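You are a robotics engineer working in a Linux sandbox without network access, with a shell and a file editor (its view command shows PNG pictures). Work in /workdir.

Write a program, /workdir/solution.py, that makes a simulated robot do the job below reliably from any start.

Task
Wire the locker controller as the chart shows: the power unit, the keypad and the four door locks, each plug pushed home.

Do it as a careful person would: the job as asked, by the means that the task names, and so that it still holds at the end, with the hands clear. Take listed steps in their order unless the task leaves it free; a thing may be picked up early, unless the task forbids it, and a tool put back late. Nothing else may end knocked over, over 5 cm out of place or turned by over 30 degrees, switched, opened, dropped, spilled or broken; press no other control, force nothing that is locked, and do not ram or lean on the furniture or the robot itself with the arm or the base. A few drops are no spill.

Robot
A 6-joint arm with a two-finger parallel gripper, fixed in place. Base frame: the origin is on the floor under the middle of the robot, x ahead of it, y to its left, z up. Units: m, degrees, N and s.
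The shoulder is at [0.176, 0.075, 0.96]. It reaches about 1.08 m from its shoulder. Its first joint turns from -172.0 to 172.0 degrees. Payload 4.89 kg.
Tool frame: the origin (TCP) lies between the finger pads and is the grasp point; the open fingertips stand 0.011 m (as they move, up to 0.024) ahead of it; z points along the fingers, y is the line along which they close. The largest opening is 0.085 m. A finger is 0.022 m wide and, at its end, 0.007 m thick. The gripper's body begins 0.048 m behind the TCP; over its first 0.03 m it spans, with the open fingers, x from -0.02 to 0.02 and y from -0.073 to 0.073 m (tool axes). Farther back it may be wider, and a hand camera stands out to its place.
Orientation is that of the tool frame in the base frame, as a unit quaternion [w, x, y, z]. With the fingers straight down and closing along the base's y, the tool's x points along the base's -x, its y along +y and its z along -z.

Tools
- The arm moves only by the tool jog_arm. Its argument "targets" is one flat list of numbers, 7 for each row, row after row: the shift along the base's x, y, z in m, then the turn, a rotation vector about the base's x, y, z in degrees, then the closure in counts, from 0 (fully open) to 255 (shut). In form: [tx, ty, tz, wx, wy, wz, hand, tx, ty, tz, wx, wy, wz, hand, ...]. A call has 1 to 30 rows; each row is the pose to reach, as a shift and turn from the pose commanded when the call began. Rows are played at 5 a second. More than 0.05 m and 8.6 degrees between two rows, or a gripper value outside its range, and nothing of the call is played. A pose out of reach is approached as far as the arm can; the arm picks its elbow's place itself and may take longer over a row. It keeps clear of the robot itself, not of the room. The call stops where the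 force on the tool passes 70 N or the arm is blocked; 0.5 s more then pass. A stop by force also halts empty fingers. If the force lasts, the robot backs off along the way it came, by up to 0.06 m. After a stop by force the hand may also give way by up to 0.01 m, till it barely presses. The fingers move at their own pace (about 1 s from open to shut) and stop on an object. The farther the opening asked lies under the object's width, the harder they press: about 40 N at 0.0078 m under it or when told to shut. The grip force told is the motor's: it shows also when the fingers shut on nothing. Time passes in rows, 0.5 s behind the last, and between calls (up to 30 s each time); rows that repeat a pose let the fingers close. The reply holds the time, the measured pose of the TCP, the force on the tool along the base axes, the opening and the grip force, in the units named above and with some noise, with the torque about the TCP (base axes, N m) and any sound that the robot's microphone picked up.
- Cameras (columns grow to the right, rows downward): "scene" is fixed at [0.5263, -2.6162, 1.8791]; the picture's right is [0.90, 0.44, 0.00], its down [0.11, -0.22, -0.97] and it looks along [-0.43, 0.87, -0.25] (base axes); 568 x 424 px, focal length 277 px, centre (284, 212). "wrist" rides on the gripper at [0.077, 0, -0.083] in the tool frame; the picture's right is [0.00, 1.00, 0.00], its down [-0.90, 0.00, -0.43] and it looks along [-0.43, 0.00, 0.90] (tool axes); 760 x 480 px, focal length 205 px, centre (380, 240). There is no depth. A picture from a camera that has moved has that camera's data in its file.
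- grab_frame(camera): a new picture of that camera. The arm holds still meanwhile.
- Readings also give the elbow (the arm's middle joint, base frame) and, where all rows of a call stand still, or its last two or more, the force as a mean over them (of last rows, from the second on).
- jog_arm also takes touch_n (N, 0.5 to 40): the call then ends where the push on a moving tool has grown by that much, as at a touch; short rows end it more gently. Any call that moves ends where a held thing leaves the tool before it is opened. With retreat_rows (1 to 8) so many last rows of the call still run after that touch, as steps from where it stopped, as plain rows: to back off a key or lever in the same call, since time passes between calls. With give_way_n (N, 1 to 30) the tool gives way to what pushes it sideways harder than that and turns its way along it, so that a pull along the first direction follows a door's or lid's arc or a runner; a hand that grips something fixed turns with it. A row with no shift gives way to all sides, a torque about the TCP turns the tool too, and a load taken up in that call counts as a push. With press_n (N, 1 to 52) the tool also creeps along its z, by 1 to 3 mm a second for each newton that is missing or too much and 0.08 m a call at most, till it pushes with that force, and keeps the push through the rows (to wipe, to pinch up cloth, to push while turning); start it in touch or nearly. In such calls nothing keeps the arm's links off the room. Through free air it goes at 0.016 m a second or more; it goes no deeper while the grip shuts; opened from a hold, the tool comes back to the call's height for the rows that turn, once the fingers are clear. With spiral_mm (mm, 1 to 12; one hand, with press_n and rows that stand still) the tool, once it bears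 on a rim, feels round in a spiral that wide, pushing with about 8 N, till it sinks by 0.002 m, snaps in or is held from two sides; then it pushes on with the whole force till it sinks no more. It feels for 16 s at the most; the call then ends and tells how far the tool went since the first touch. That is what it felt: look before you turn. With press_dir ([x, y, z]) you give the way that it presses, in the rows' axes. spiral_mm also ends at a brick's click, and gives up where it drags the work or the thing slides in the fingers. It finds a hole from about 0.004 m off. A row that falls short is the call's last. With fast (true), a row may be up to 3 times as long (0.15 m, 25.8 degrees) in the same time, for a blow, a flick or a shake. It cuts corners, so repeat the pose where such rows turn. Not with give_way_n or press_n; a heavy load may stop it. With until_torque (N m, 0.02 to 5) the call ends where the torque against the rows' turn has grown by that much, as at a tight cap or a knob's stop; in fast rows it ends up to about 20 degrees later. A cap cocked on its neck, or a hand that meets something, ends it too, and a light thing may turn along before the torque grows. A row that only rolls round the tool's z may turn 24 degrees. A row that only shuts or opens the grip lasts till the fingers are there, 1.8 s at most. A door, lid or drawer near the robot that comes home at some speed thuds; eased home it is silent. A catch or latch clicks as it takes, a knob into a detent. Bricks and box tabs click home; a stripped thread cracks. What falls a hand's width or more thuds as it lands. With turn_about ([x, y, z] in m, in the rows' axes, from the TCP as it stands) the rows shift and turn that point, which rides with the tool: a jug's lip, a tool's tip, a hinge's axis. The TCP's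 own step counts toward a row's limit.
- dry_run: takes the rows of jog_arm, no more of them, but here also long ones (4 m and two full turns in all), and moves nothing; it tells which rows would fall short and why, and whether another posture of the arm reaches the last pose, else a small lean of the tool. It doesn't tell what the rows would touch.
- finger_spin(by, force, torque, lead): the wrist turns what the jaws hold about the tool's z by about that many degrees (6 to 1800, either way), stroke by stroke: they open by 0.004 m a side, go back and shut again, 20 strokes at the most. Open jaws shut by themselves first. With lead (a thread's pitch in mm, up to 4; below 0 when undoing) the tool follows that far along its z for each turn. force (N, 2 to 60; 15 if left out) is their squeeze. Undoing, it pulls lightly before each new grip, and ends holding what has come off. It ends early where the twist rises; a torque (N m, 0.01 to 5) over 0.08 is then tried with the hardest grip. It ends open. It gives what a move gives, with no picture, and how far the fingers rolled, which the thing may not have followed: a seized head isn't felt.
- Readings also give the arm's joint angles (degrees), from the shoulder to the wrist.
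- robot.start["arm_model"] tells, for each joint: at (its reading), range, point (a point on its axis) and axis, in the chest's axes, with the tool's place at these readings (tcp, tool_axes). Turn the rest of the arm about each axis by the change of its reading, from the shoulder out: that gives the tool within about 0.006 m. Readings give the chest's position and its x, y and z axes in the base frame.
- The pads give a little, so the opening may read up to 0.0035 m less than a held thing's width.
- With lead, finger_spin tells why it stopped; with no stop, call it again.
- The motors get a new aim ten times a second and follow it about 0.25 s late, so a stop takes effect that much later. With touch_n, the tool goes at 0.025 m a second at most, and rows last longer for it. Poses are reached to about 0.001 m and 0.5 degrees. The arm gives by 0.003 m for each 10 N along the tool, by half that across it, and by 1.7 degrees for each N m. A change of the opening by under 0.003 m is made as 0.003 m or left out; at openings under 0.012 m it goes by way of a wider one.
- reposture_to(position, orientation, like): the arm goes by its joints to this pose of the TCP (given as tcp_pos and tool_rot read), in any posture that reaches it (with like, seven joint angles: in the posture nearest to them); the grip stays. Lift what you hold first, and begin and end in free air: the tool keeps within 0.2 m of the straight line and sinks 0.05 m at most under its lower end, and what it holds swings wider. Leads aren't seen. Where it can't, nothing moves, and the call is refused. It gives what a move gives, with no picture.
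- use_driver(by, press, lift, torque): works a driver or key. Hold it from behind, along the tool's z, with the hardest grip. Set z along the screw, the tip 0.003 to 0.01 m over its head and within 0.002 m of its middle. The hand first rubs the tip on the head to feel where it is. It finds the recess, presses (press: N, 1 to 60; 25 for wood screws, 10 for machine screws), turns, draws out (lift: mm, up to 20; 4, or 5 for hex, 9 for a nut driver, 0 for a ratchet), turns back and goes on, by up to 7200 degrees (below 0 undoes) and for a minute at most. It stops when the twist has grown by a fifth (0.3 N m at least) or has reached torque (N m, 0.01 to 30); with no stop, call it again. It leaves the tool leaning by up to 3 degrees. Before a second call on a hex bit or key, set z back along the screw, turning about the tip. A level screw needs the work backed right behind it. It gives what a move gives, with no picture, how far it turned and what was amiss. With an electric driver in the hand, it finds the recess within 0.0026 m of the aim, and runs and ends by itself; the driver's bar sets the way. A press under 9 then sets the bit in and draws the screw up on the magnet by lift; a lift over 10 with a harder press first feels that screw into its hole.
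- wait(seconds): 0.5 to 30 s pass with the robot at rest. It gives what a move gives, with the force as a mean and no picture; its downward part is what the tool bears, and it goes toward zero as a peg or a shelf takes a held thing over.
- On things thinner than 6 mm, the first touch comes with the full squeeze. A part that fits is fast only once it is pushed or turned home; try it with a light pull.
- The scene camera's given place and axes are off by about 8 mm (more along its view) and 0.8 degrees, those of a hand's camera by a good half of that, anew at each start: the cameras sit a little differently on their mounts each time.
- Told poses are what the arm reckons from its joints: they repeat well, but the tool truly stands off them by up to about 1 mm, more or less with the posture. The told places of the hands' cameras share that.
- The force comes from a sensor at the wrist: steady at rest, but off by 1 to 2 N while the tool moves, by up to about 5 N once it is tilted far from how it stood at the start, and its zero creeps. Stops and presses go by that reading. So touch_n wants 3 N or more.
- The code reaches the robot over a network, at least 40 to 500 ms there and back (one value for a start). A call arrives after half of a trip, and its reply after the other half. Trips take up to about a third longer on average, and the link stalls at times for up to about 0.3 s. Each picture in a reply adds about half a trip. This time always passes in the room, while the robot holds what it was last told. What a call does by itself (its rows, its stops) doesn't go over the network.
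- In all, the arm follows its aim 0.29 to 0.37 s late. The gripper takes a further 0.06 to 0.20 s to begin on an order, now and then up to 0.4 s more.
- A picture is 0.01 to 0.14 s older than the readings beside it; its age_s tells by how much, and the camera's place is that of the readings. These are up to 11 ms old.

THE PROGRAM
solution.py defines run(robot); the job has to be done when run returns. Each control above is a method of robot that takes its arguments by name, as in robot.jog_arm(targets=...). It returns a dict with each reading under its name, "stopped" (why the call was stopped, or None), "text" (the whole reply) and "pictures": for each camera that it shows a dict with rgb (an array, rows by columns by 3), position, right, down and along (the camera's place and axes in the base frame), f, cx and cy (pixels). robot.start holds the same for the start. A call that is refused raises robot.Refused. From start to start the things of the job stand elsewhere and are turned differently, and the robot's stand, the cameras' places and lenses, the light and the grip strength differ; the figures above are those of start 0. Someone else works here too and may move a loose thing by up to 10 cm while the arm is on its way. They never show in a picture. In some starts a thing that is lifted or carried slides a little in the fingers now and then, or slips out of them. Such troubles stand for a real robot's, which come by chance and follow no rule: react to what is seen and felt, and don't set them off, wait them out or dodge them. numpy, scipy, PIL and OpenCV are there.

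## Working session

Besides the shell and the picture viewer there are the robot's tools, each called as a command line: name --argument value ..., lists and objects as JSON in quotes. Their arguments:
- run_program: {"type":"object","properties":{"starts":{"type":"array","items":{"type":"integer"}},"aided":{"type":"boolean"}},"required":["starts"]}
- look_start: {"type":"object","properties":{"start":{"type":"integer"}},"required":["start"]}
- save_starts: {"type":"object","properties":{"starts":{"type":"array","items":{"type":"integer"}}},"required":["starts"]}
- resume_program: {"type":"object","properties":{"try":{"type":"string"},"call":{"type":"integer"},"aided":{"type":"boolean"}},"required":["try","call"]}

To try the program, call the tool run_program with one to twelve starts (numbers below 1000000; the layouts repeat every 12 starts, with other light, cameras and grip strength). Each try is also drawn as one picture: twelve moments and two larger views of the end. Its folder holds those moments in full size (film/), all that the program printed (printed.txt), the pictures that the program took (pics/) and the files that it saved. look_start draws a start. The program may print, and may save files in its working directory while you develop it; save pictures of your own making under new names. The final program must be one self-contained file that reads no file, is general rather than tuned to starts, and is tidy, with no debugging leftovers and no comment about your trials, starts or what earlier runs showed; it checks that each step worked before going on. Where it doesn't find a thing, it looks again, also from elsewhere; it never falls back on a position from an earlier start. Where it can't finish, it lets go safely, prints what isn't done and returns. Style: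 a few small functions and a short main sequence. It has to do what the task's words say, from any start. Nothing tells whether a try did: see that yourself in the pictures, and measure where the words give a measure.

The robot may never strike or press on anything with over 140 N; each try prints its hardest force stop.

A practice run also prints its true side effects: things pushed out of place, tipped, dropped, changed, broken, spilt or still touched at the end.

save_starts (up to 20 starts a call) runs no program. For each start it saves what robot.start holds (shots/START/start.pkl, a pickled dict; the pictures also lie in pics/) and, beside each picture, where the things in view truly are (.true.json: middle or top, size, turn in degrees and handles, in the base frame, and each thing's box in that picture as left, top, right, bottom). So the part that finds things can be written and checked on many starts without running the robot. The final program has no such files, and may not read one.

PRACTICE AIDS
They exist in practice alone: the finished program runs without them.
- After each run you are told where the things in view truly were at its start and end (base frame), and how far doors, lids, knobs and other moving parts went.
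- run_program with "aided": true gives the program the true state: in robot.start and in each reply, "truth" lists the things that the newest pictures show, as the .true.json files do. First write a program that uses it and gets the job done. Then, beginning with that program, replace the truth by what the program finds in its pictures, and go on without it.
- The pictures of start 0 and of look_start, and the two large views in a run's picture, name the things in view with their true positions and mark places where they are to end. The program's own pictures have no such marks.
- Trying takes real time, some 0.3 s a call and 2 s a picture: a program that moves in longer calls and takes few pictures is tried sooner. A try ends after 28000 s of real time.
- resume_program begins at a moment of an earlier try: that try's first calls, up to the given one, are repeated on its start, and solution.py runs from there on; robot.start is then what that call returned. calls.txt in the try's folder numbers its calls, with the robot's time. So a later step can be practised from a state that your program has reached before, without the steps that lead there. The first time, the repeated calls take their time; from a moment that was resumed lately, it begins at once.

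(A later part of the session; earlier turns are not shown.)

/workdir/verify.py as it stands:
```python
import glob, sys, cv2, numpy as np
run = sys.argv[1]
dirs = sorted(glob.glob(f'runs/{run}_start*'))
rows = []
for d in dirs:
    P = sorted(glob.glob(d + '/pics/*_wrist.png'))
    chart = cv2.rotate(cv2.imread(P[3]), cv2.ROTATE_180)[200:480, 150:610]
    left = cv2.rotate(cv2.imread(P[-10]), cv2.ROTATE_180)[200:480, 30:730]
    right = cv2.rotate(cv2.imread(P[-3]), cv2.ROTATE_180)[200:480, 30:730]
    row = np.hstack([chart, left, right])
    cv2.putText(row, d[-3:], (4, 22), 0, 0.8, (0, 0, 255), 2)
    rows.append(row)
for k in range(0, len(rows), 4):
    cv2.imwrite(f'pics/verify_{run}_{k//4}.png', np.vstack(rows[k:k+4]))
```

View /workdir/pics/verify_072_0.png

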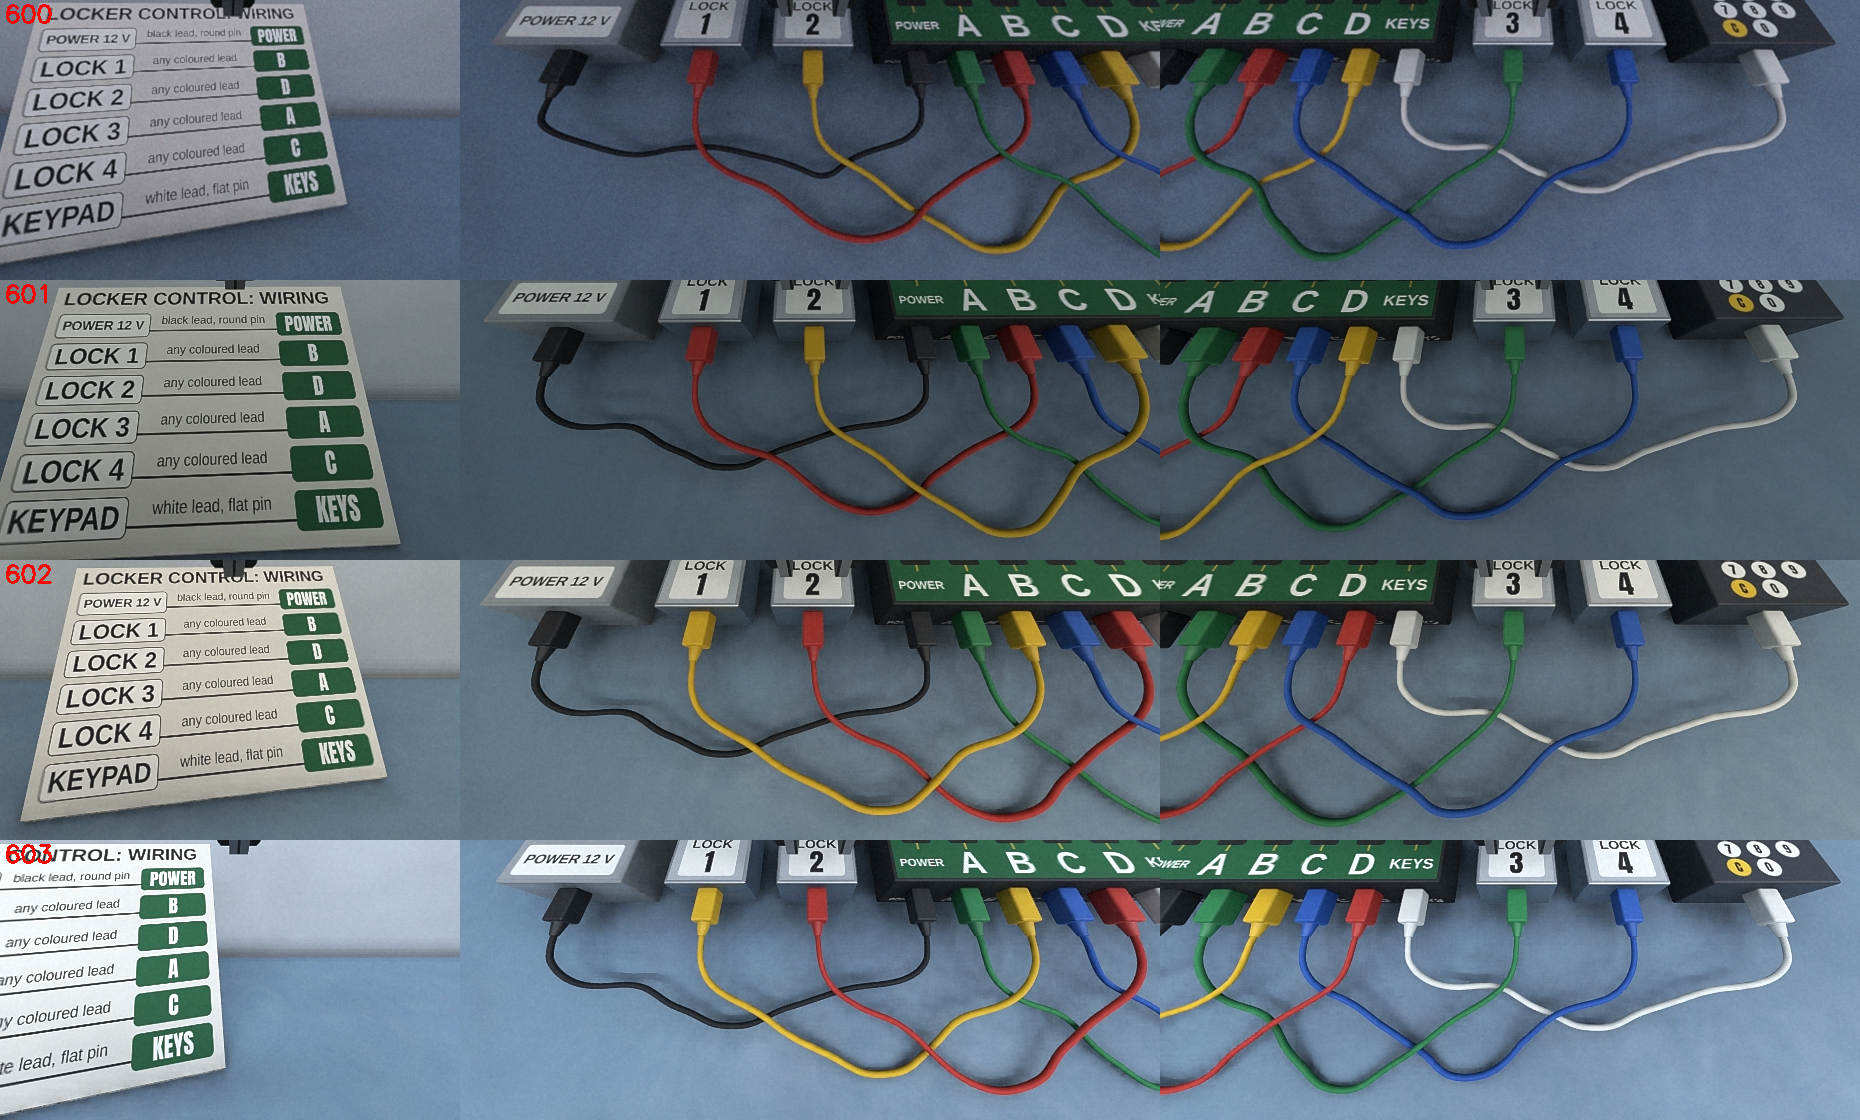

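View /workdir/pics/verify_072_1.png

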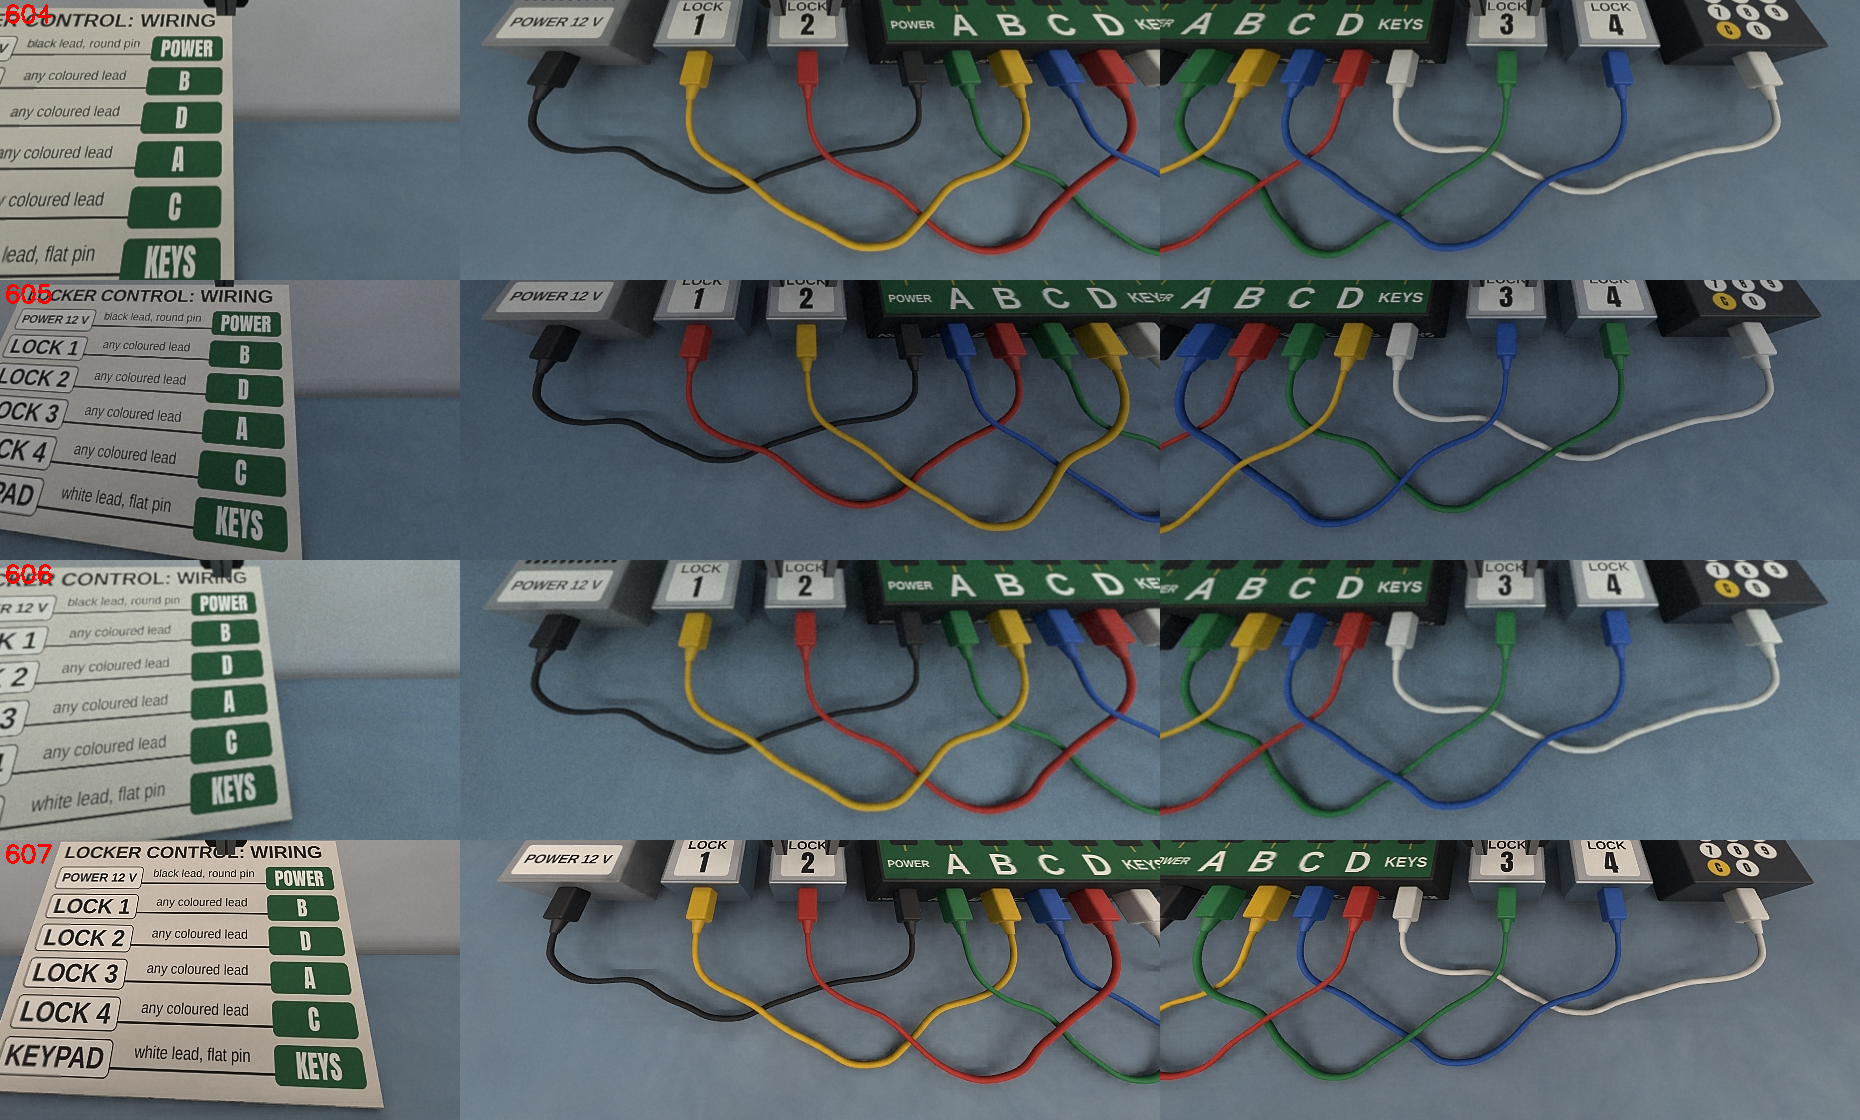

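View /workdir/pics/verify_072_2.png

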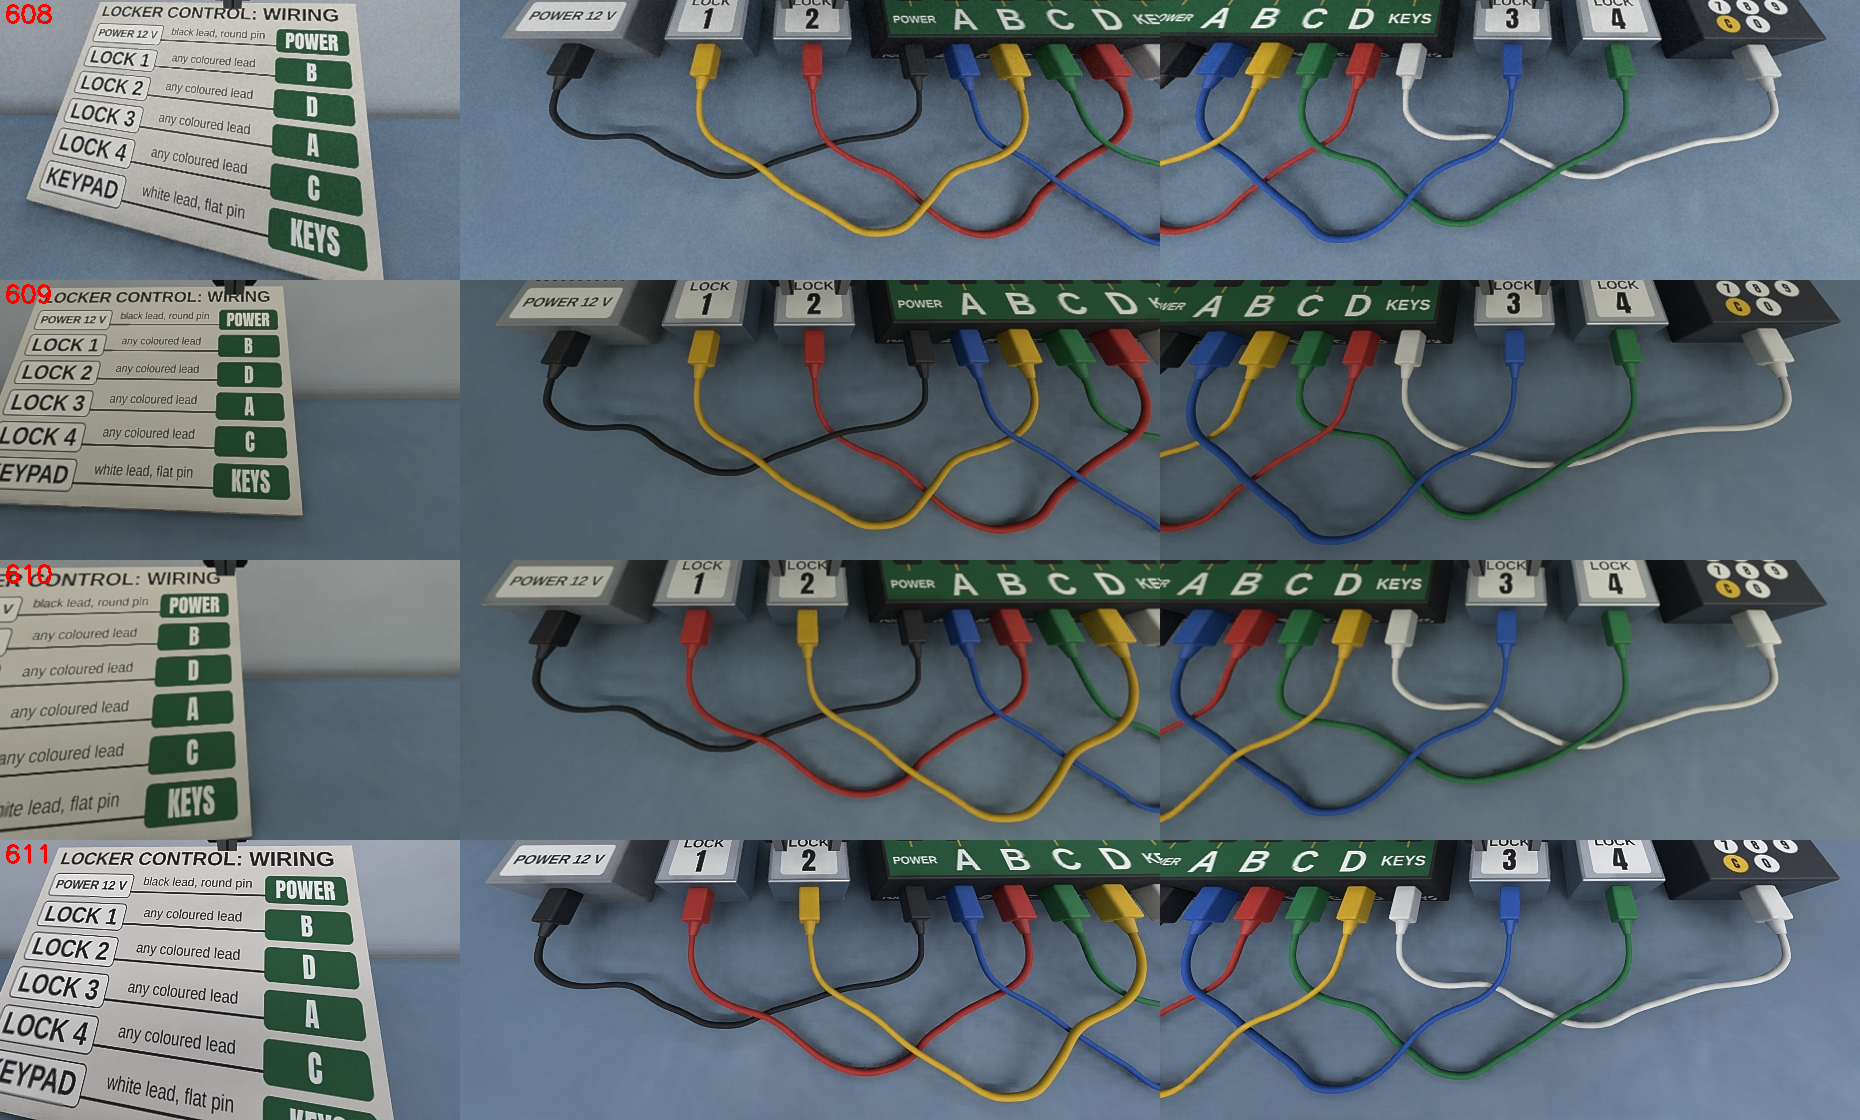

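run_program --starts '[840000,840001,840002,840003,840004,840005,840006,840007,840008,840009,840010,840011]'

```text
start 840000: the program ran to its end; ended at 869 s after 425 calls; force stops 0; side effects: none; picture: runs/073_start840000/film.png
truly, at the start (base frame, m): black lead middle [0.532, 0.328, 0.743]; black plug middle [0.657, 0.19, 0.747], turned -137.0 degrees; white lead middle [0.9, -0.049, 0.743]; white plug middle [0.747, 0.056, 0.747], turned 55.0 degrees; white plug middle [1.052, -0.156, 0.747], turned -125.0 degrees; red lead middle [0.49, 0.295, 0.743]; red plug middle [0.624, 0.164, 0.747], turned -137.0 degrees; yellow lead middle [0.639, 0.191, 0.743]; yellow plug middle [0.483, 0.295, 0.747], turned 56.0 degrees; yellow plug middle [0.794, 0.085, 0.747], turned -124.0 degrees; green lead middle [0.755, -0.088, 0.745]; green plug middle [0.641, 0.061, 0.747], turned 34.0 degrees; green plug middle [0.852, -0.249, 0.747], turned -146.0 degrees; blue lead middle [0.85, -0.154, 0.743]; blue plug middle [0.704, -0.036, 0.747], turned 51.0 degrees; blue plug middle [0.994, -0.273, 0.747], turned -129.0 degrees
truly, at the end (base frame, m): black lead middle [0.584, 0.291, 0.762]; black plug middle [0.725, 0.23, 0.772], turned -46.0 degrees; white lead middle [0.925, -0.057, 0.76]; white plug middle [0.867, 0.088, 0.772], turned -44.0 degrees; white plug middle [1.071, -0.116, 0.772], turned -48.0 degrees; red lead middle [0.636, 0.21, 0.759]; red plug middle [0.783, 0.175, 0.772], turned -46.0 degrees; yellow lead middle [0.695, 0.148, 0.756]; yellow plug middle [0.84, 0.118, 0.772], turned -45.0 degrees; green lead middle [0.784, 0.058, 0.759]; green plug middle [0.755, 0.203, 0.772], turned -45.0 degrees; green plug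 middle [0.928, 0.03, 0.772], turned -45.0 degrees; blue lead middle [0.846, 0.001, 0.76]; blue plug middle [0.812, 0.146, 0.772], turned -45.0 degrees; blue plug middle [0.992, -0.034, 0.772], turned -45.0 degrees; wiring chart middle [1.027, 0.341, 0.873], turned -36.0 degrees
All twelve plugs are home.

start 840001: the program ran to its end; ended at 1115 s after 487 calls; force stops 0; side effects: none; picture: runs/073_start840001/film.png
truly, at the start (base frame, m): black lead middle [0.568, 0.297, 0.743]; black plug middle [0.422, 0.412, 0.747], turned 51.0 degrees; black plug middle [0.712, 0.18, 0.747], turned -129.0 degrees; white lead middle [0.89, -0.011, 0.743]; white plug middle [0.787, 0.143, 0.747], turned 33.0 degrees; white plug middle [0.991, -0.166, 0.747], turned -147.0 degrees; red lead middle [0.484, 0.278, 0.743]; red plug middle [0.361, 0.421, 0.747], turned 41.0 degrees; red plug middle [0.605, 0.135, 0.747], turned -139.0 degrees; yellow lead middle [0.491, 0.154, 0.743]; yellow plug middle [0.361, 0.289, 0.747], turned 44.0 degrees; yellow plug middle [0.62, 0.018, 0.747], turned -136.0 degrees; green lead middle [0.876, -0.078, 0.743]; green plug middle [0.771, 0.077, 0.747], turned 34.0 degrees; green plug middle [0.979, -0.235, 0.747], turned -146.0 degrees; blue lead middle [0.903, -0.168, 0.743]
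truly, at the end (base frame, m): black lead middle [0.58, 0.29, 0.76]; black plug middle [0.52, 0.435, 0.772], turned -45.0 degrees; black plug middle [0.725, 0.23, 0.772], turned -45.0 degrees; white lead middle [0.926, -0.057, 0.76]; white plug middle [0.867, 0.088, 0.772], turned -45.0 degrees; white plug middle [1.071, -0.116, 0.772], turned -46.0 degrees; red lead middle [0.638, 0.209, 0.758]; red plug middle [0.603, 0.355, 0.772], turned -45.0 degrees; red plug middle [0.783, 0.175, 0.772], turned -45.0 degrees; yellow lead middle [0.695, 0.147, 0.759]; yellow plug middle [0.84, 0.118, 0.772], turned -45.0 degrees; green lead middle [0.785, 0.059, 0.754]; green plug middle [0.755, 0.203, 0.772], turned -45.0 degrees; green plug middle [0.928, 0.03, 0.772], turned -45.0 degrees; blue lead middle [0.846, 0.001, 0.756]; blue plug middle [0.812, 0.147, 0.772], turned -45.0 degrees
All twelve plugs are home.

start 840002: the program ran to its end; ended at 782 s after 392 calls; force stops 0; side effects: none; picture: runs/073_start840002/film.png
truly, at the start (base frame, m): black lead middle [0.645, 0.34, 0.743]; black plug middle [0.52, 0.477, 0.747], turned 42.0 degrees; black plug middle [0.768, 0.201, 0.747], turned -138.0 degrees; white lead middle [0.925, -0.021, 0.743]; white plug middle [0.783, 0.098, 0.747], turned 50.0 degrees; red lead middle [0.513, 0.277, 0.743]; red plug middle [0.377, 0.407, 0.747], turned 46.0 degrees; red plug middle [0.647, 0.147, 0.747], turned -134.0 degrees; yellow lead middle [0.422, 0.33, 0.743]; yellow plug middle [0.301, 0.474, 0.747], turned 43.0 degrees; yellow plug middle [0.558, 0.2, 0.747], turned -137.0 degrees; green lead middle [0.814, 0.013, 0.743]; green plug middle [0.704, 0.166, 0.747], turned 40.0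 degrees; blue plug middle [0.746, 0.021, 0.747], turned 46.0 degrees
truly, at the end (base frame, m): black lead middle [0.58, 0.36, 0.76]; black plug middle [0.725, 0.301, 0.772], turned -45.0 degrees; white lead middle [0.926, 0.014, 0.761]; white plug middle [0.867, 0.159, 0.772], turned -45.0 degrees; white plug middle [1.071, -0.046, 0.772], turned -46.0 degrees; red lead middle [0.696, 0.218, 0.757]; red plug middle [0.84, 0.189, 0.772], turned -45.0 degrees; yellow lead middle [0.637, 0.28, 0.759]; yellow plug middle [0.783, 0.245, 0.772], turned -45.0 degrees; green lead middle [0.782, 0.127, 0.755]; green plug middle [0.755, 0.274, 0.772], turned -45.0 degrees; green plug middle [0.928, 0.101, 0.772], turned -45.0 degrees; blue lead middle [0.845, 0.072, 0.76]; blue plug middle [0.811, 0.217, 0.772], turned -45.0 degrees; blue plug middle [0.992, 0.037, 0.772], turned -45.0 degrees; wiring chart middle [1.058, 0.383, 0.873], turned -39.0 degrees
All twelve plugs are home.

start 840003: the program ran to its end; ended at 1260 s after 594 calls; force stops 0; side effects: none; picture: runs/073_start840003/film.png
truly, at the start (base frame, m): black lead middle [0.607, 0.348, 0.743]; black plug middle [0.498, 0.497, 0.747], turned 36.0 degrees; black plug middle [0.715, 0.196, 0.747], turned -144.0 degrees; white lead middle [0.858, 0.116, 0.743]; white plug middle [0.728, 0.248, 0.747], turned 44.0 degrees; red lead middle [0.536, 0.273, 0.743]; red plug middle [0.426, 0.425, 0.747], turned 35.0 degrees; yellow lead middle [0.465, 0.325, 0.743]; yellow plug middle [0.373, 0.488, 0.747], turned 31.0 degrees; yellow plug middle [0.566, 0.167, 0.747], turned -149.0 degrees
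truly, at the end (base frame, m): black lead middle [0.58, 0.36, 0.76]; black plug middle [0.725, 0.301, 0.772], turned -46.0 degrees; white lead middle [0.925, 0.014, 0.759]; white plug middle [0.867, 0.159, 0.772], turned -45.0 degrees; white plug middle [1.071, -0.046, 0.772], turned -46.0 degrees; red lead middle [0.696, 0.219, 0.756]; red plug middle [0.84, 0.189, 0.772], turned -45.0 degrees; yellow lead middle [0.637, 0.28, 0.757]; yellow plug middle [0.783, 0.246, 0.772], turned -45.0 degrees; green lead middle [0.781, 0.139, 0.758]; green plug middle [0.755, 0.274, 0.772], turned -45.0 degrees; green plug middle [0.927, 0.101, 0.772], turned -46.0 degrees; blue lead middle [0.846, 0.071, 0.757]; blue plug middle [0.812, 0.217, 0.772], turned -45.0 degrees; blue plug middle [0.992, 0.037, 0.772], turned -45.0 degrees
All twelve plugs are home.

start 840004: the program ran to its end; ended at 991 s after 444 calls; force stops 0; side effects: none; picture: runs/073_start840004/film.png
truly, at the start (base frame, m): black lead middle [0.603, 0.325, 0.743]; black plug middle [0.467, 0.452, 0.747], turned 47.0 degrees; black plug middle [0.737, 0.197, 0.747], turned -133.0 degrees; white lead middle [0.917, -0.001, 0.743]; white plug middle [0.781, 0.126, 0.747], turned 46.0 degrees; red lead middle [0.561, 0.221, 0.743]; red plug middle [0.399, 0.317, 0.747], turned 59.0 degrees; red plug middle [0.72, 0.123, 0.747], turned -121.0 degrees; yellow lead middle [0.406, 0.292, 0.743]; yellow plug middle [0.302, 0.448, 0.747], turned 35.0 degrees; yellow plug middle [0.519, 0.142, 0.747], turned -145.0 degrees; green lead middle [0.806, 0.059, 0.743]; green plug middle [0.663, 0.18, 0.747], turned 50.0 degrees; blue lead middle [0.883, -0.155, 0.743]; blue plug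 middle [0.733, -0.042, 0.747], turned 53.0 degrees
truly, at the end (base frame, m): white lead middle [0.891, -0.022, 0.76]; white plug middle [0.831, 0.124, 0.772], turned -44.0 degrees; white plug middle [1.036, -0.081, 0.772], turned -46.0 degrees; red lead middle [0.661, 0.183, 0.756]; red plug middle [0.804, 0.154, 0.772], turned -45.0 degrees; yellow lead middle [0.601, 0.244, 0.758]; yellow plug middle [0.748, 0.21, 0.772], turned -45.0 degrees; green lead middle [0.749, 0.094, 0.755]; green plug middle [0.72, 0.238, 0.772], turned -45.0 degrees; green plug middle [0.893, 0.065, 0.772], turned -45.0 degrees; blue lead middle [0.81, 0.036, 0.759]; blue plug middle [0.776, 0.182, 0.772], turned -45.0 degrees; blue plug middle [0.956, 0.002, 0.772], turned -45.0 degrees
All twelve plugs are home.

start 840005: the program ran to its end; ended at 812 s after 388 calls; force stops 0; side effects: none; picture: runs/073_start840005/film.png
truly, at the start (base frame, m): black lead middle [0.577, 0.275, 0.743]; black plug middle [0.434, 0.392, 0.747], turned 50.0 degrees; white plug middle [0.63, 0.16, 0.747], turned 62.0 degrees; red lead middle [0.418, 0.283, 0.743]; red plug middle [0.279, 0.41, 0.747], turned 47.0 degrees; red plug middle [0.555, 0.156, 0.747], turned -133.0 degrees; yellow lead middle [0.393, 0.217, 0.743]; yellow plug middle [0.267, 0.356, 0.747], turned 42.0 degrees; yellow plug middle [0.517, 0.077, 0.747], turned -138.0 degrees; green plug middle [0.7, 0.067, 0.747], turned 65.0 degrees; blue lead middle [0.663, -0.018, 0.743]; blue plug middle [0.539, 0.123, 0.747], turned 41.0 degrees; blue plug middle [0.786, -0.159, 0.747], turned -139.0 degrees
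truly, at the end (base frame, m): white lead middle [0.856, 0.014, 0.76]; white plug middle [0.796, 0.159, 0.772], turned -45.0 degrees; white plug middle [1.001, -0.046, 0.772], turned -46.0 degrees; red plug middle [0.712, 0.246, 0.772], turned -46.0 degrees; yellow lead middle [0.624, 0.217, 0.759]; yellow plug middle [0.769, 0.189, 0.772], turned -45.0 degrees; green lead middle [0.776, 0.072, 0.756]; green plug middle [0.741, 0.217, 0.772], turned -45.0 degrees; green plug middle [0.921, 0.037, 0.772], turned -46.0 degrees; blue lead middle [0.713, 0.13, 0.757]; blue plug middle [0.857, 0.101, 0.772], turned -45.0 degrees
All twelve plugs are home.

start 840006: the program ran to its end; ended at 979 s after 402 calls; force stops 0; side effects: none; picture: runs/073_start840006/film.png
truly, at the start (base frame, m): black lead middle [0.554, 0.382, 0.743]; black plug middle [0.402, 0.488, 0.747], turned 55.0 degrees; black plug middle [0.705, 0.274, 0.747], turned -125.0 degrees; white lead middle [0.785, 0.089, 0.743]; white plug middle [0.669, 0.233, 0.747], turned 38.0 degrees; white plug middle [0.899, -0.057, 0.747], turned -142.0 degrees; red lead middle [0.474, 0.288, 0.743]; red plug middle [0.337, 0.416, 0.747], turned 47.0 degrees; red plug middle [0.609, 0.158, 0.747], turned -133.0 degrees; yellow lead middle [0.394, 0.293, 0.743]; yellow plug middle [0.524, 0.158, 0.747], turned -136.0 degrees; green lead middle [0.77, 0.043, 0.743]; green plug middle [0.651, 0.188, 0.747], turned 39.0 degrees; green plug middle [0.886, -0.104, 0.747], turned -141.0 degrees; blue lead middle [0.866, -0.059, 0.743]; blue plug middle [0.707, 0.04, 0.747], turned 58.0 degrees
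truly, at the end (base frame, m): white lead middle [0.891, 0.049, 0.76]; white plug middle [0.831, 0.194, 0.772], turned -44.0 degrees; white plug middle [1.036, -0.01, 0.772], turned -46.0 degrees; red lead middle [0.661, 0.253, 0.756]; red plug middle [0.804, 0.224, 0.772], turned -45.0 degrees; yellow lead middle [0.602, 0.315, 0.759]; yellow plug middle [0.748, 0.281, 0.772], turned -45.0 degrees; green lead middle [0.749, 0.165, 0.755]; green plug middle [0.72, 0.309, 0.772], turned -44.0 degrees; green plug middle [0.893, 0.136, 0.772], turned -45.0 degrees; blue lead middle [0.81, 0.107, 0.759]; blue plug middle [0.776, 0.253, 0.772], turned -45.0 degrees; blue plug middle [0.956, 0.072, 0.772], turned -45.0 degrees
All twelve plugs are home.

start 840007: the program ran to its end; ended at 819 s after 393 calls; force stops 0; side effects: none; picture: runs/073_start840007/film.png
truly, at the start (base frame, m): black lead middle [0.544, 0.385, 0.743]; black plug middle [0.428, 0.529, 0.747], turned 38.0 degrees; black plug middle [0.66, 0.242, 0.747], turned -143.0 degrees; white lead middle [0.882, 0.095, 0.743]; white plug middle [0.764, 0.237, 0.747], turned 39.0 degrees; white plug middle [0.999, -0.049, 0.747], turned -141.0 degrees; red lead middle [0.532, 0.27, 0.743]; red plug middle [0.381, 0.383, 0.747], turned 53.0 degrees; red plug middle [0.68, 0.156, 0.747], turned -127.0 degrees; yellow lead middle [0.466, 0.391, 0.744]; yellow plug middle [0.638, 0.317, 0.748], turned -109.0 degrees; green lead middle [0.868, -0.013, 0.744]; green plug middle [0.74, 0.121, 0.747], turned 43.0 degrees; green plug middle [0.999, -0.143, 0.747], turned -136.0 degrees; blue lead middle [0.908, -0.042, 0.743]; blue plug middle [0.819, 0.121, 0.747], turned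 29.0 degrees
truly, at the end (base frame, m): black lead middle [0.579, 0.36, 0.759]; black plug middle [0.725, 0.301, 0.772], turned -46.0 degrees; white lead middle [0.929, 0.014, 0.755]; white plug middle [0.867, 0.159, 0.771], turned -45.0 degrees; white plug middle [1.072, -0.046, 0.772], turned -46.0 degrees; red lead middle [0.695, 0.217, 0.759]; red plug middle [0.84, 0.189, 0.772], turned -46.0 degrees; yellow lead middle [0.638, 0.281, 0.756]; yellow plug middle [0.783, 0.246, 0.772], turned -45.0 degrees; green lead middle [0.784, 0.129, 0.757]; green plug middle [0.755, 0.274, 0.772], turned -45.0 degrees; green plug middle [0.928, 0.101, 0.772], turned -45.0 degrees; blue lead middle [0.846, 0.072, 0.756]; blue plug middle [0.812, 0.217, 0.772], turned -45.0 degrees; blue plug middle [0.992, 0.037, 0.772], turned -45.0 degrees; wiring chart middle [1.015, 0.388, 0.873], turned -47.0 degrees
All twelve plugs are home.

start 840008: the program ran to its end; ended at 1063 s after 489 calls; force stops 0; side effects: none; picture: runs/073_start840008/film.png
truly, at the start (base frame, m): black lead middle [0.819, -0.229, 0.743]; black plug middle [0.942, -0.089, 0.747], turned -42.0 degrees; black plug middle [0.694, -0.366, 0.747], turned 138.0 degrees; white lead middle [0.411, -0.606, 0.743]; white plug middle [0.568, -0.508, 0.747], turned -58.0 degrees; white plug middle [0.253, -0.702, 0.747], turned 122.0 degrees; red lead middle [0.72, -0.298, 0.743]; red plug middle [0.592, -0.435, 0.747], turned 138.0 degrees; green lead middle [0.39, -0.474, 0.744]; green plug middle [0.477, -0.307, 0.747], turned -25.0 degrees; green plug middle [0.272, -0.617, 0.747], turned 133.0 degrees; blue lead middle [0.373, -0.436, 0.743]; blue plug middle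 [0.211, -0.531, 0.747], turned 120.0 degrees
truly, at the end (base frame, m): white lead middle [0.404, -0.609, 0.757]; white plug middle [0.548, -0.548, 0.772], turned -135.0 degrees; white plug middle [0.343, -0.753, 0.772], turned -136.0 degrees; red lead middle [0.607, -0.378, 0.755]; red plug middle [0.578, -0.522, 0.772], turned -135.0 degrees; green lead middle [0.461, -0.528, 0.758]; green plug middle [0.606, -0.493, 0.772], turned -135.0 degrees; green plug middle [0.426, -0.674, 0.772], turned -136.0 degrees; blue lead middle [0.519, -0.465, 0.758]; blue plug middle [0.49, -0.61, 0.772], turned -135.0 degrees; wiring chart middle [0.779, -0.719, 0.873], turned -147.0 degrees
All twelve plugs are home.

start 840009: the program ran to its end; ended at 836 s after 422 calls; force stops 0; side effects: none; picture: runs/073_start840009/film.png
truly, at the start (base frame, m): black lead middle [0.542, 0.259, 0.744]; black plug middle [0.398, 0.375, 0.747], turned 51.0 degrees; white lead middle [0.879, -0.041, 0.745]; white plug middle [0.726, 0.072, 0.747], turned 49.0 degrees; red lead middle [0.582, 0.206, 0.743]; red plug middle [0.487, 0.368, 0.747], turned 30.0 degrees; red plug middle [0.674, 0.044, 0.747], turned -150.0 degrees; yellow lead middle [0.444, 0.239, 0.743]; yellow plug middle [0.295, 0.353, 0.747], turned 52.0 degrees; yellow plug middle [0.592, 0.124, 0.747], turned -128.0 degrees; green lead middle [0.886, -0.132, 0.743]; blue lead middle [0.771, -0.098, 0.743]; blue plug middle [0.622, 0.015, 0.747], turned 53.0 degrees
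truly, at the end (base frame, m): black plug middle [0.69, 0.195, 0.772], turned -46.0 degrees; white lead middle [0.888, -0.092, 0.76]; white plug middle [0.831, 0.053, 0.772], turned -44.0 degrees; white plug middle [1.036, -0.152, 0.772], turned -46.0 degrees; red lead middle [0.661, 0.112, 0.756]; red plug middle [0.804, 0.083, 0.772], turned -45.0 degrees; yellow lead middle [0.601, 0.174, 0.759]; yellow plug middle [0.748, 0.14, 0.772], turned -45.0 degrees; green lead middle [0.814, -0.033, 0.755]; green plug middle [0.776, 0.111, 0.772], turned -44.0 degrees; green plug middle [0.956, -0.069, 0.772], turned -45.0 degrees; blue lead middle [0.747, 0.023, 0.761]; blue plug middle [0.719, 0.168, 0.772], turned -44.0 degrees; blue plug middle [0.893, -0.005, 0.772], turned -45.0 degrees
All twelve plugs are home.

start 840010: the program ran to its end; ended at 846 s after 412 calls; force stops 0; side effects: none; picture: runs/073_start840010/film.png
truly, at the start (base frame, m): black lead middle [0.549, 0.37, 0.743]; black plug middle [0.42, 0.503, 0.747], turned 44.0 degrees; black plug middle [0.677, 0.235, 0.747], turned -136.0 degrees; white lead middle [0.842, -0.005, 0.743]; white plug middle [0.722, 0.135, 0.747], turned 40.0 degrees; white plug middle [0.962, -0.147, 0.747], turned -140.0 degrees; red lead middle [0.492, 0.305, 0.743]; red plug middle [0.359, 0.438, 0.747], turned 45.0 degrees; red plug middle [0.623, 0.172, 0.747], turned -135.0 degrees; yellow lead middle [0.401, 0.214, 0.743]; yellow plug middle [0.271, 0.35, 0.747], turned 43.0 degrees; yellow plug middle [0.528, 0.077, 0.747], turned -137.0 degrees; green lead middle [0.908, -0.089, 0.745]; green plug middle [0.736, -0.008, 0.747], turned 57.0 degrees; green plug middle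 [1.051, -0.211, 0.747], turned -123.0 degrees; blue lead middle [0.816, -0.072, 0.743]
truly, at the end (base frame, m): white lead middle [0.891, -0.021, 0.759]; white plug middle [0.831, 0.124, 0.772], turned -44.0 degrees; white plug middle [1.036, -0.081, 0.772], turned -46.0 degrees; red lead middle [0.603, 0.245, 0.756]; red plug middle [0.748, 0.21, 0.772], turned -45.0 degrees; yellow lead middle [0.66, 0.182, 0.759]; yellow plug middle [0.804, 0.154, 0.772], turned -45.0 degrees; green lead middle [0.812, 0.036, 0.754]; green plug middle [0.776, 0.182, 0.772], turned -45.0 degrees; green plug middle [0.956, 0.002, 0.772], turned -45.0 degrees; blue lead middle [0.748, 0.095, 0.756]; blue plug middle [0.719, 0.239, 0.772], turned -45.0 degrees; blue plug middle [0.893, 0.065, 0.772], turned -45.0 degrees
All twelve plugs are home.

start 840011: the program ran to its end; ended at 874 s after 390 calls; force stops 0; side effects: none; picture: runs/073_start840011/film.png
truly, at the start (base frame, m): black lead middle [0.602, 0.292, 0.743]; black plug middle [0.466, 0.419, 0.747], turned 47.0 degrees; black plug middle [0.737, 0.165, 0.747], turned -133.0 degrees; white lead middle [0.79, 0.043, 0.743]; white plug middle [0.651, 0.165, 0.747], turned 48.0 degrees; red lead middle [0.427, 0.344, 0.743]; red plug middle [0.326, 0.503, 0.747], turned 32.0 degrees; red plug middle [0.526, 0.186, 0.747], turned -148.0 degrees; yellow lead middle [0.446, 0.148, 0.743]; yellow plug middle [0.316, 0.283, 0.747], turned 44.0 degrees; yellow plug middle [0.574, 0.011, 0.747], turned -136.0 degrees; green lead middle [0.909, -0.073, 0.743]; green plug middle [0.754, 0.032, 0.747], turned 57.0 degrees; blue lead middle [0.808, -0.145, 0.743]; blue plug middle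 [0.671, -0.016, 0.747], turned 46.0 degrees; blue plug middle [0.942, -0.276, 0.747], turned -134.0 degrees
truly, at the end (base frame, m): white lead middle [0.856, 0.014, 0.76]; white plug middle [0.796, 0.159, 0.772], turned -45.0 degrees; white plug middle [1.001, -0.046, 0.772], turned -46.0 degrees; red lead middle [0.567, 0.281, 0.756]; red plug middle [0.712, 0.246, 0.772], turned -45.0 degrees; yellow lead middle [0.624, 0.217, 0.759]; yellow plug middle [0.769, 0.189, 0.772], turned -45.0 degrees; green lead middle [0.776, 0.071, 0.756]; green plug middle [0.741, 0.217, 0.772], turned -44.0 degrees; green plug middle [0.921, 0.037, 0.772], turned -46.0 degrees; blue lead middle [0.713, 0.13, 0.757]; blue plug middle [0.684, 0.274, 0.772], turned -45.0 degrees; blue plug middle [0.857, 0.101, 0.772], turned -45.0 degrees; wiring chart middle [0.917, 0.376, 0.873], turned -53.0 degrees
All twelve plugs are home.
```

```bash
cd /workdir; cat seq.py tiles.py; ls runs/072_start601; head -c 1500 runs/072_start601/calls.txt; grep -c . runs/072_start601/calls.txt
```

```text
import glob, json, sys, numpy as np
d = 'runs/' + sys.argv[1]
J = sorted(glob.glob(d + '/pics/*_wrist.json'), key=lambda s: int(s.split('/')[-1].split('_')[0]))
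out = []
for j in J:
    c = json.load(open(j))
    out.append(f"{j.split('/')[-1].split('_')[0]}:{(c['position'][2]-0.74)*100:.0f}")
print(' '.join(out))
import sys, cv2, numpy as np
d = 'runs/' + sys.argv[1]
mode = sys.argv[2]
T = []
for k in sys.argv[3:]:
    im = cv2.rotate(cv2.imread(f'{d}/pics/{int(k):03d}_wrist.png'), cv2.ROTATE_180)
    if mode == 'w': im = cv2.resize(im[215:435,110:630], None, fx=1.15, fy=1.15, interpolation=cv2.INTER_CUBIC); n = 3
    elif mode == 'f': im = cv2.resize(im, None, fx=0.8, fy=0.8, interpolation=cv2.INTER_AREA); n = 3
    else: im = cv2.resize(im[190:370,260:500], None, fx=1.8, fy=1.8, interpolation=cv2.INTER_CUBIC); n = 4
    im = np.ascontiguousarray(im)
    cv2.putText(im, k, (4, im.shape[0] - 8), 0, 0.7, (0, 0, 255), 2); T.append(im)
while len(T) % n: T.append(T[0] * 0)
cv2.imwrite('pics/m.png', np.vstack([np.hstack(T[i:i + n]) for i in range(0, len(T), n)]))
calls.txt
film
film.png
pics
printed.txt
solution.py
1 2.0 s jog_arm
2 2.0 s grab_frame
3 5.1 s jog_arm
4 5.2 s grab_frame
5 7.6 s jog_arm
6 7.7 s grab_frame
7 9.4 s jog_arm
8 9.5 s grab_frame
9 11.8 s jog_arm
10 13.6 s jog_arm
11 13.6 s grab_frame
12 16.4 s jog_arm
13 16.4 s grab_frame
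14 19.4 s jog_arm
15 19.4 s grab_frame
16 22.4 s jog_arm
17 22.4 s grab_frame
18 25.1 s jog_arm
19 25.2 s grab_frame
20 27.3 s jog_arm
21 27.4 s grab_frame
22 30.1 s jog_arm
23 30.2 s grab_frame
24 32.3 s jog_arm
25 32.4 s grab_frame
26 35.9 s jog_arm
27 36.0 s grab_frame
28 38.7 s jog_arm
29 38.8 s grab_frame
30 40.9 s jog_arm
31 41.0 s grab_frame
32 43.1 s jog_arm
33 43.2 s grab_frame
34 48.0 s jog_arm
35 48.1 s grab_frame
36 52.4 s jog_arm
37 52.5 s grab_frame
38 57.6 s jog_arm
39 57.7 s grab_frame
40 60.8 s jog_arm
41 60.9 s grab_frame
42 65.4 s jog_arm
43 65.5 s grab_frame
44 70.3 s jog_arm
45 70.4 s grab_frame
46 75.5 s jog_arm
47 77.1 s jog_arm
48 77.2 s grab_frame
49 78.9 s jog_arm
50 79.0 s grab_frame
51 83.0 s jog_arm
52 86.8 s jog_arm
53 88.2 s jog_arm
54 90.2 s jog_arm
55 92.1 s jog_arm
56 95.3 s jog_arm
57 99.9 s jog_arm
58 103.3 s jog_arm
59 105.7 s jog_arm
60 107.7 s jog_arm
61 111.2 s jog_arm
62 111.3 s grab_frame
63 115.5 s jog_arm
64 115.6 s grab_frame
65 120.5 s jog_arm
66 120.6 s grab_frame
67 126.2 s jog_arm
68 127.8 s jog_arm
69 127.9 s grab_frame
70 129.6 s jog_arm
71 129.6 s grab_frame
72 131.9 s jog_arm
73 135.4 s jog_arm
74 136.8 s jog_arm
75 138.2 s jog_arm
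76 140.2 s jog_arm
77 142.1 s jog_arm
78 145.3 s jog_arm
79 14493
```

```bash
cd /workdir && python3 verify.py 073 && python3 verify4.py 073; for r in 072_start601 072_start603 072_start608 073_start840001 073_start840003 073_start840008; do echo == $r; python3 seq.py $r | cut -d' ' -f16-; done
```

```text
840000 KP2PK2114433 finished PK2143 ['drag'] end repush 0
840001 PPKK34311422 finished PK3142 ['failed@064', 'failed@290', 'failed@313', 'drag'] end repush 0
840002 PPKK33224141 finished PK3241 [] end repush 0
840003 KPP12K324341 finished PK2341 ['failed@062', 'drag', 'drag', 'drag', 'drag', 'drag', 'drag'] end repush 0
840004 PK3PK2342141 finished PK3241 ['drag', 'drag'] end repush 0
840005 4PKPK4113322 finished PK4132 [] end repush 0
840006 KPPK43322411 finished PK3241 ['repush'] end repush 0
840007 KPPK41323412 finished PK3412 [] end repush 0
840008 P2PKK3241143 finished PK2143 ['failed@063', 'drag', 'failed@276', 'failed@443'] end repush 0
840009 P4K2PK124133 finished PK2413 ['drag'] end repush 0
840010 PPK4K1133242 finished PK1342 [] end repush 0
840011 P4PKK1413322 finished PK4132 [] end repush 0
== 072_start601
037:12 040:12 043:31 045:31 048:31 050:31 053:31 055:31 059:18 061:16 078:31 080:31 083:31 087:18 089:16 110:19 112:31 115:31 117:31 121:18 123:16 142:19 144:31 147:31 149:31 152:18 155:16 175:19 178:31 180:31 182:31 186:12 188:9 207:20 209:31 211:31 213:31 218:18 220:16 241:19 243:31 245:31 247:31 251:18 253:16 271:20 274:31 276:31 278:31 281:12 283:9 287:15 289:13 292:12 294:9 296:31 298:31 300:31 304:12 306:9 309:15 311:13 314:12 316:9 319:23 331:31 334:31 336:31 339:18 341:16 343:23 356:31 358:31 360:31 363:18 365:16 382:20 384:31 387:31 389:31 392:18 394:16 410:19 412:31 414:31 416:31 419:18 421:15 438:19 440:31 442:31 445:31 448:18 450:16 467:19 469:31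 471:31 473:31 476:18 478:16 494:19 496:30 498:31 500:31 503:18 505:16 521:19 523:19 525:20 527:20 529:20 531:19 533:19 535:20 537:19 539:20 541:19 543:19 545:20
== 072_start603
038:11 041:11 044:30 047:30 050:31 052:31 055:31 058:30 062:12 064:9 081:30 084:31 086:31 090:12 092:9 116:19 118:31 121:30 123:31 127:18 129:16 149:19 151:31 154:30 156:31 159:18 162:16 179:19 181:31 183:30 185:30 189:18 191:16 198:23 210:30 212:31 214:31 218:18 220:16 240:19 242:31 244:30 246:31 249:18 251:16 269:19 271:30 273:31 276:30 280:18 282:16 301:19 304:31 306:31 308:30 311:18 313:16 330:19 333:31 335:31 337:30 340:17 342:15 359:19 361:31 363:31 366:31 369:18 371:16 386:19 388:30 390:31 392:31 395:18 397:16 414:19 416:31 418:30 420:31 424:18 426:16 443:19 445:31 447:31 449:31 453:18 455:16 474:19 476:19 478:19 480:19 482:19 484:19 486:19 488:19 490:19 492:19 494:19 496:19 499:19
== 072_start608
038:11 040:11 043:31 045:31 048:31 050:31 053:31 055:31 058:31 060:31 063:31 065:31 068:31 070:31 073:31 075:31 078:31 080:31 083:31 085:31 088:31 090:31 093:31 095:31 099:18 101:16 117:31 120:31 122:31 126:18 128:16 150:19 152:31 155:31 157:31 161:18 163:16 173:23 187:31 189:31 191:31 195:18 197:16 217:20 219:31 221:31 223:31 227:18 229:16 248:19 250:31 252:31 254:31 258:18 260:16 278:19 280:31 283:31 285:31 288:18 290:16 305:19 307:31 309:31 312:31 315:19 317:16 334:19 336:31 338:31 340:31 344:18 346:16 362:19 364:31 366:31 368:31 371:18 373:16 392:19 394:31 397:31 399:31 402:18 404:16 421:19 423:31 425:31 427:31 430:18 432:16 450:19 452:31 455:31 457:31 460:18 462:16 478:19 480:31 482:31 484:31 487:18 489:16 504:19 506:20 508:19 510:19 512:20 514:20 516:19 518:20 520:19 522:20 524:20 526:19 528:19
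== 073_start840001
039:10 041:10 044:30 047:30 050:30 052:30 055:30 058:30 062:18 064:15 083:30 086:30 088:30 092:18 094:15 111:19 114:30 116:30 118:30 122:18 125:15 146:19 148:30 151:30 153:30 156:18 159:16 175:19 177:30 179:30 182:30 185:12 187:9 206:19 209:30 211:30 213:30 217:18 220:15 239:19 241:30 244:30 246:30 249:18 251:15 268:19 270:30 272:30 274:30 278:12 280:9 283:16 285:14 288:12 290:9 293:30 295:30 297:30 300:12 302:9 305:16 308:14 311:12 313:9 315:30 317:30 319:30 323:12 325:9 328:15 330:13 333:12 335:9 337:23 348:30 350:30 352:30 356:18 358:15 374:19 376:30 378:30 380:30 384:18 386:15 402:19 404:30 406:30 409:30 412:18 414:16 433:19 435:30 437:30 439:30 442:17 444:15 461:19 463:30 465:30 467:30 470:18 472:15 489:19 491:30 493:30 495:30 499:18 501:15 517:19 520:19 522:19 524:19 526:19 528:19 530:19 532:19 534:19 536:19 538:19 540:19 542:19
== 073_start840003
037:11 040:11 043:30 045:31 048:30 050:30 053:30 056:30 060:12 062:9 082:30 084:30 087:31 091:12 093:9 115:19 118:30 120:30 122:30 126:18 128:16 147:19 149:30 151:30 154:30 157:18 159:16 178:19 180:30 182:31 184:30 188:18 190:16 197:23 209:30 211:30 213:31 217:18 219:16 226:23 238:30 240:30 242:30 245:18 247:16 250:23 263:31 265:30 267:31 270:18 272:16 288:19 290:31 292:30 294:30 297:18 299:16 317:19 319:30 321:31 323:30 327:18 329:16 346:19 348:30 350:30 352:31 355:18 358:16 364:23 375:30 377:30 379:30 382:18 384:16 390:23 403:31 405:30 407:30 411:12 413:9 432:19 434:30 436:30 438:31 441:18 443:16 445:23 457:30 459:30 461:30 464:18 466:16 485:19 487:30 489:30 491:30 494:18 496:16 514:19 516:30 518:30 520:30 523:18 525:16 569:19 571:31 573:30 575:30 579:17 581:15 599:19 601:30 603:31 605:30 610:18 612:16 627:19 629:19 631:19 633:19 635:19 637:19 639:20 641:19 643:19 646:19 648:19 650:19 652:19
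== 073_start840008
038:10 040:10 043:31 046:31 049:31 051:31 054:31 057:31 061:18 063:16 080:31 082:31 085:31 089:18 091:16 111:20 113:31 116:31 118:31 122:18 124:16 132:23 146:31 148:31 151:31 154:18 156:16 175:19 177:31 179:31 181:31 185:18 187:16 204:19 206:31 208:31 210:31 214:19 216:16 233:20 235:31 238:31 240:31 243:18 245:16 264:19 266:31 268:31 270:31 273:18 276:16 286:31 288:31 291:31 294:18 296:16 315:20 317:31 319:31 322:31 325:18 327:16 344:19 346:31 348:31 350:31 354:18 356:16 373:20 375:31 377:31 379:31 382:18 384:16 401:19 403:31 406:31 408:31 411:18 413:16 432:19 434:31 436:31 438:31 441:18 443:16 465:31 467:31 469:31 472:18 474:16 491:19 493:31 495:31 497:31 500:18 502:16 518:19 520:20 522:20 524:20 526:20 528:19 530:19 532:20 534:20 536:20 538:19 540:20 542:20
```

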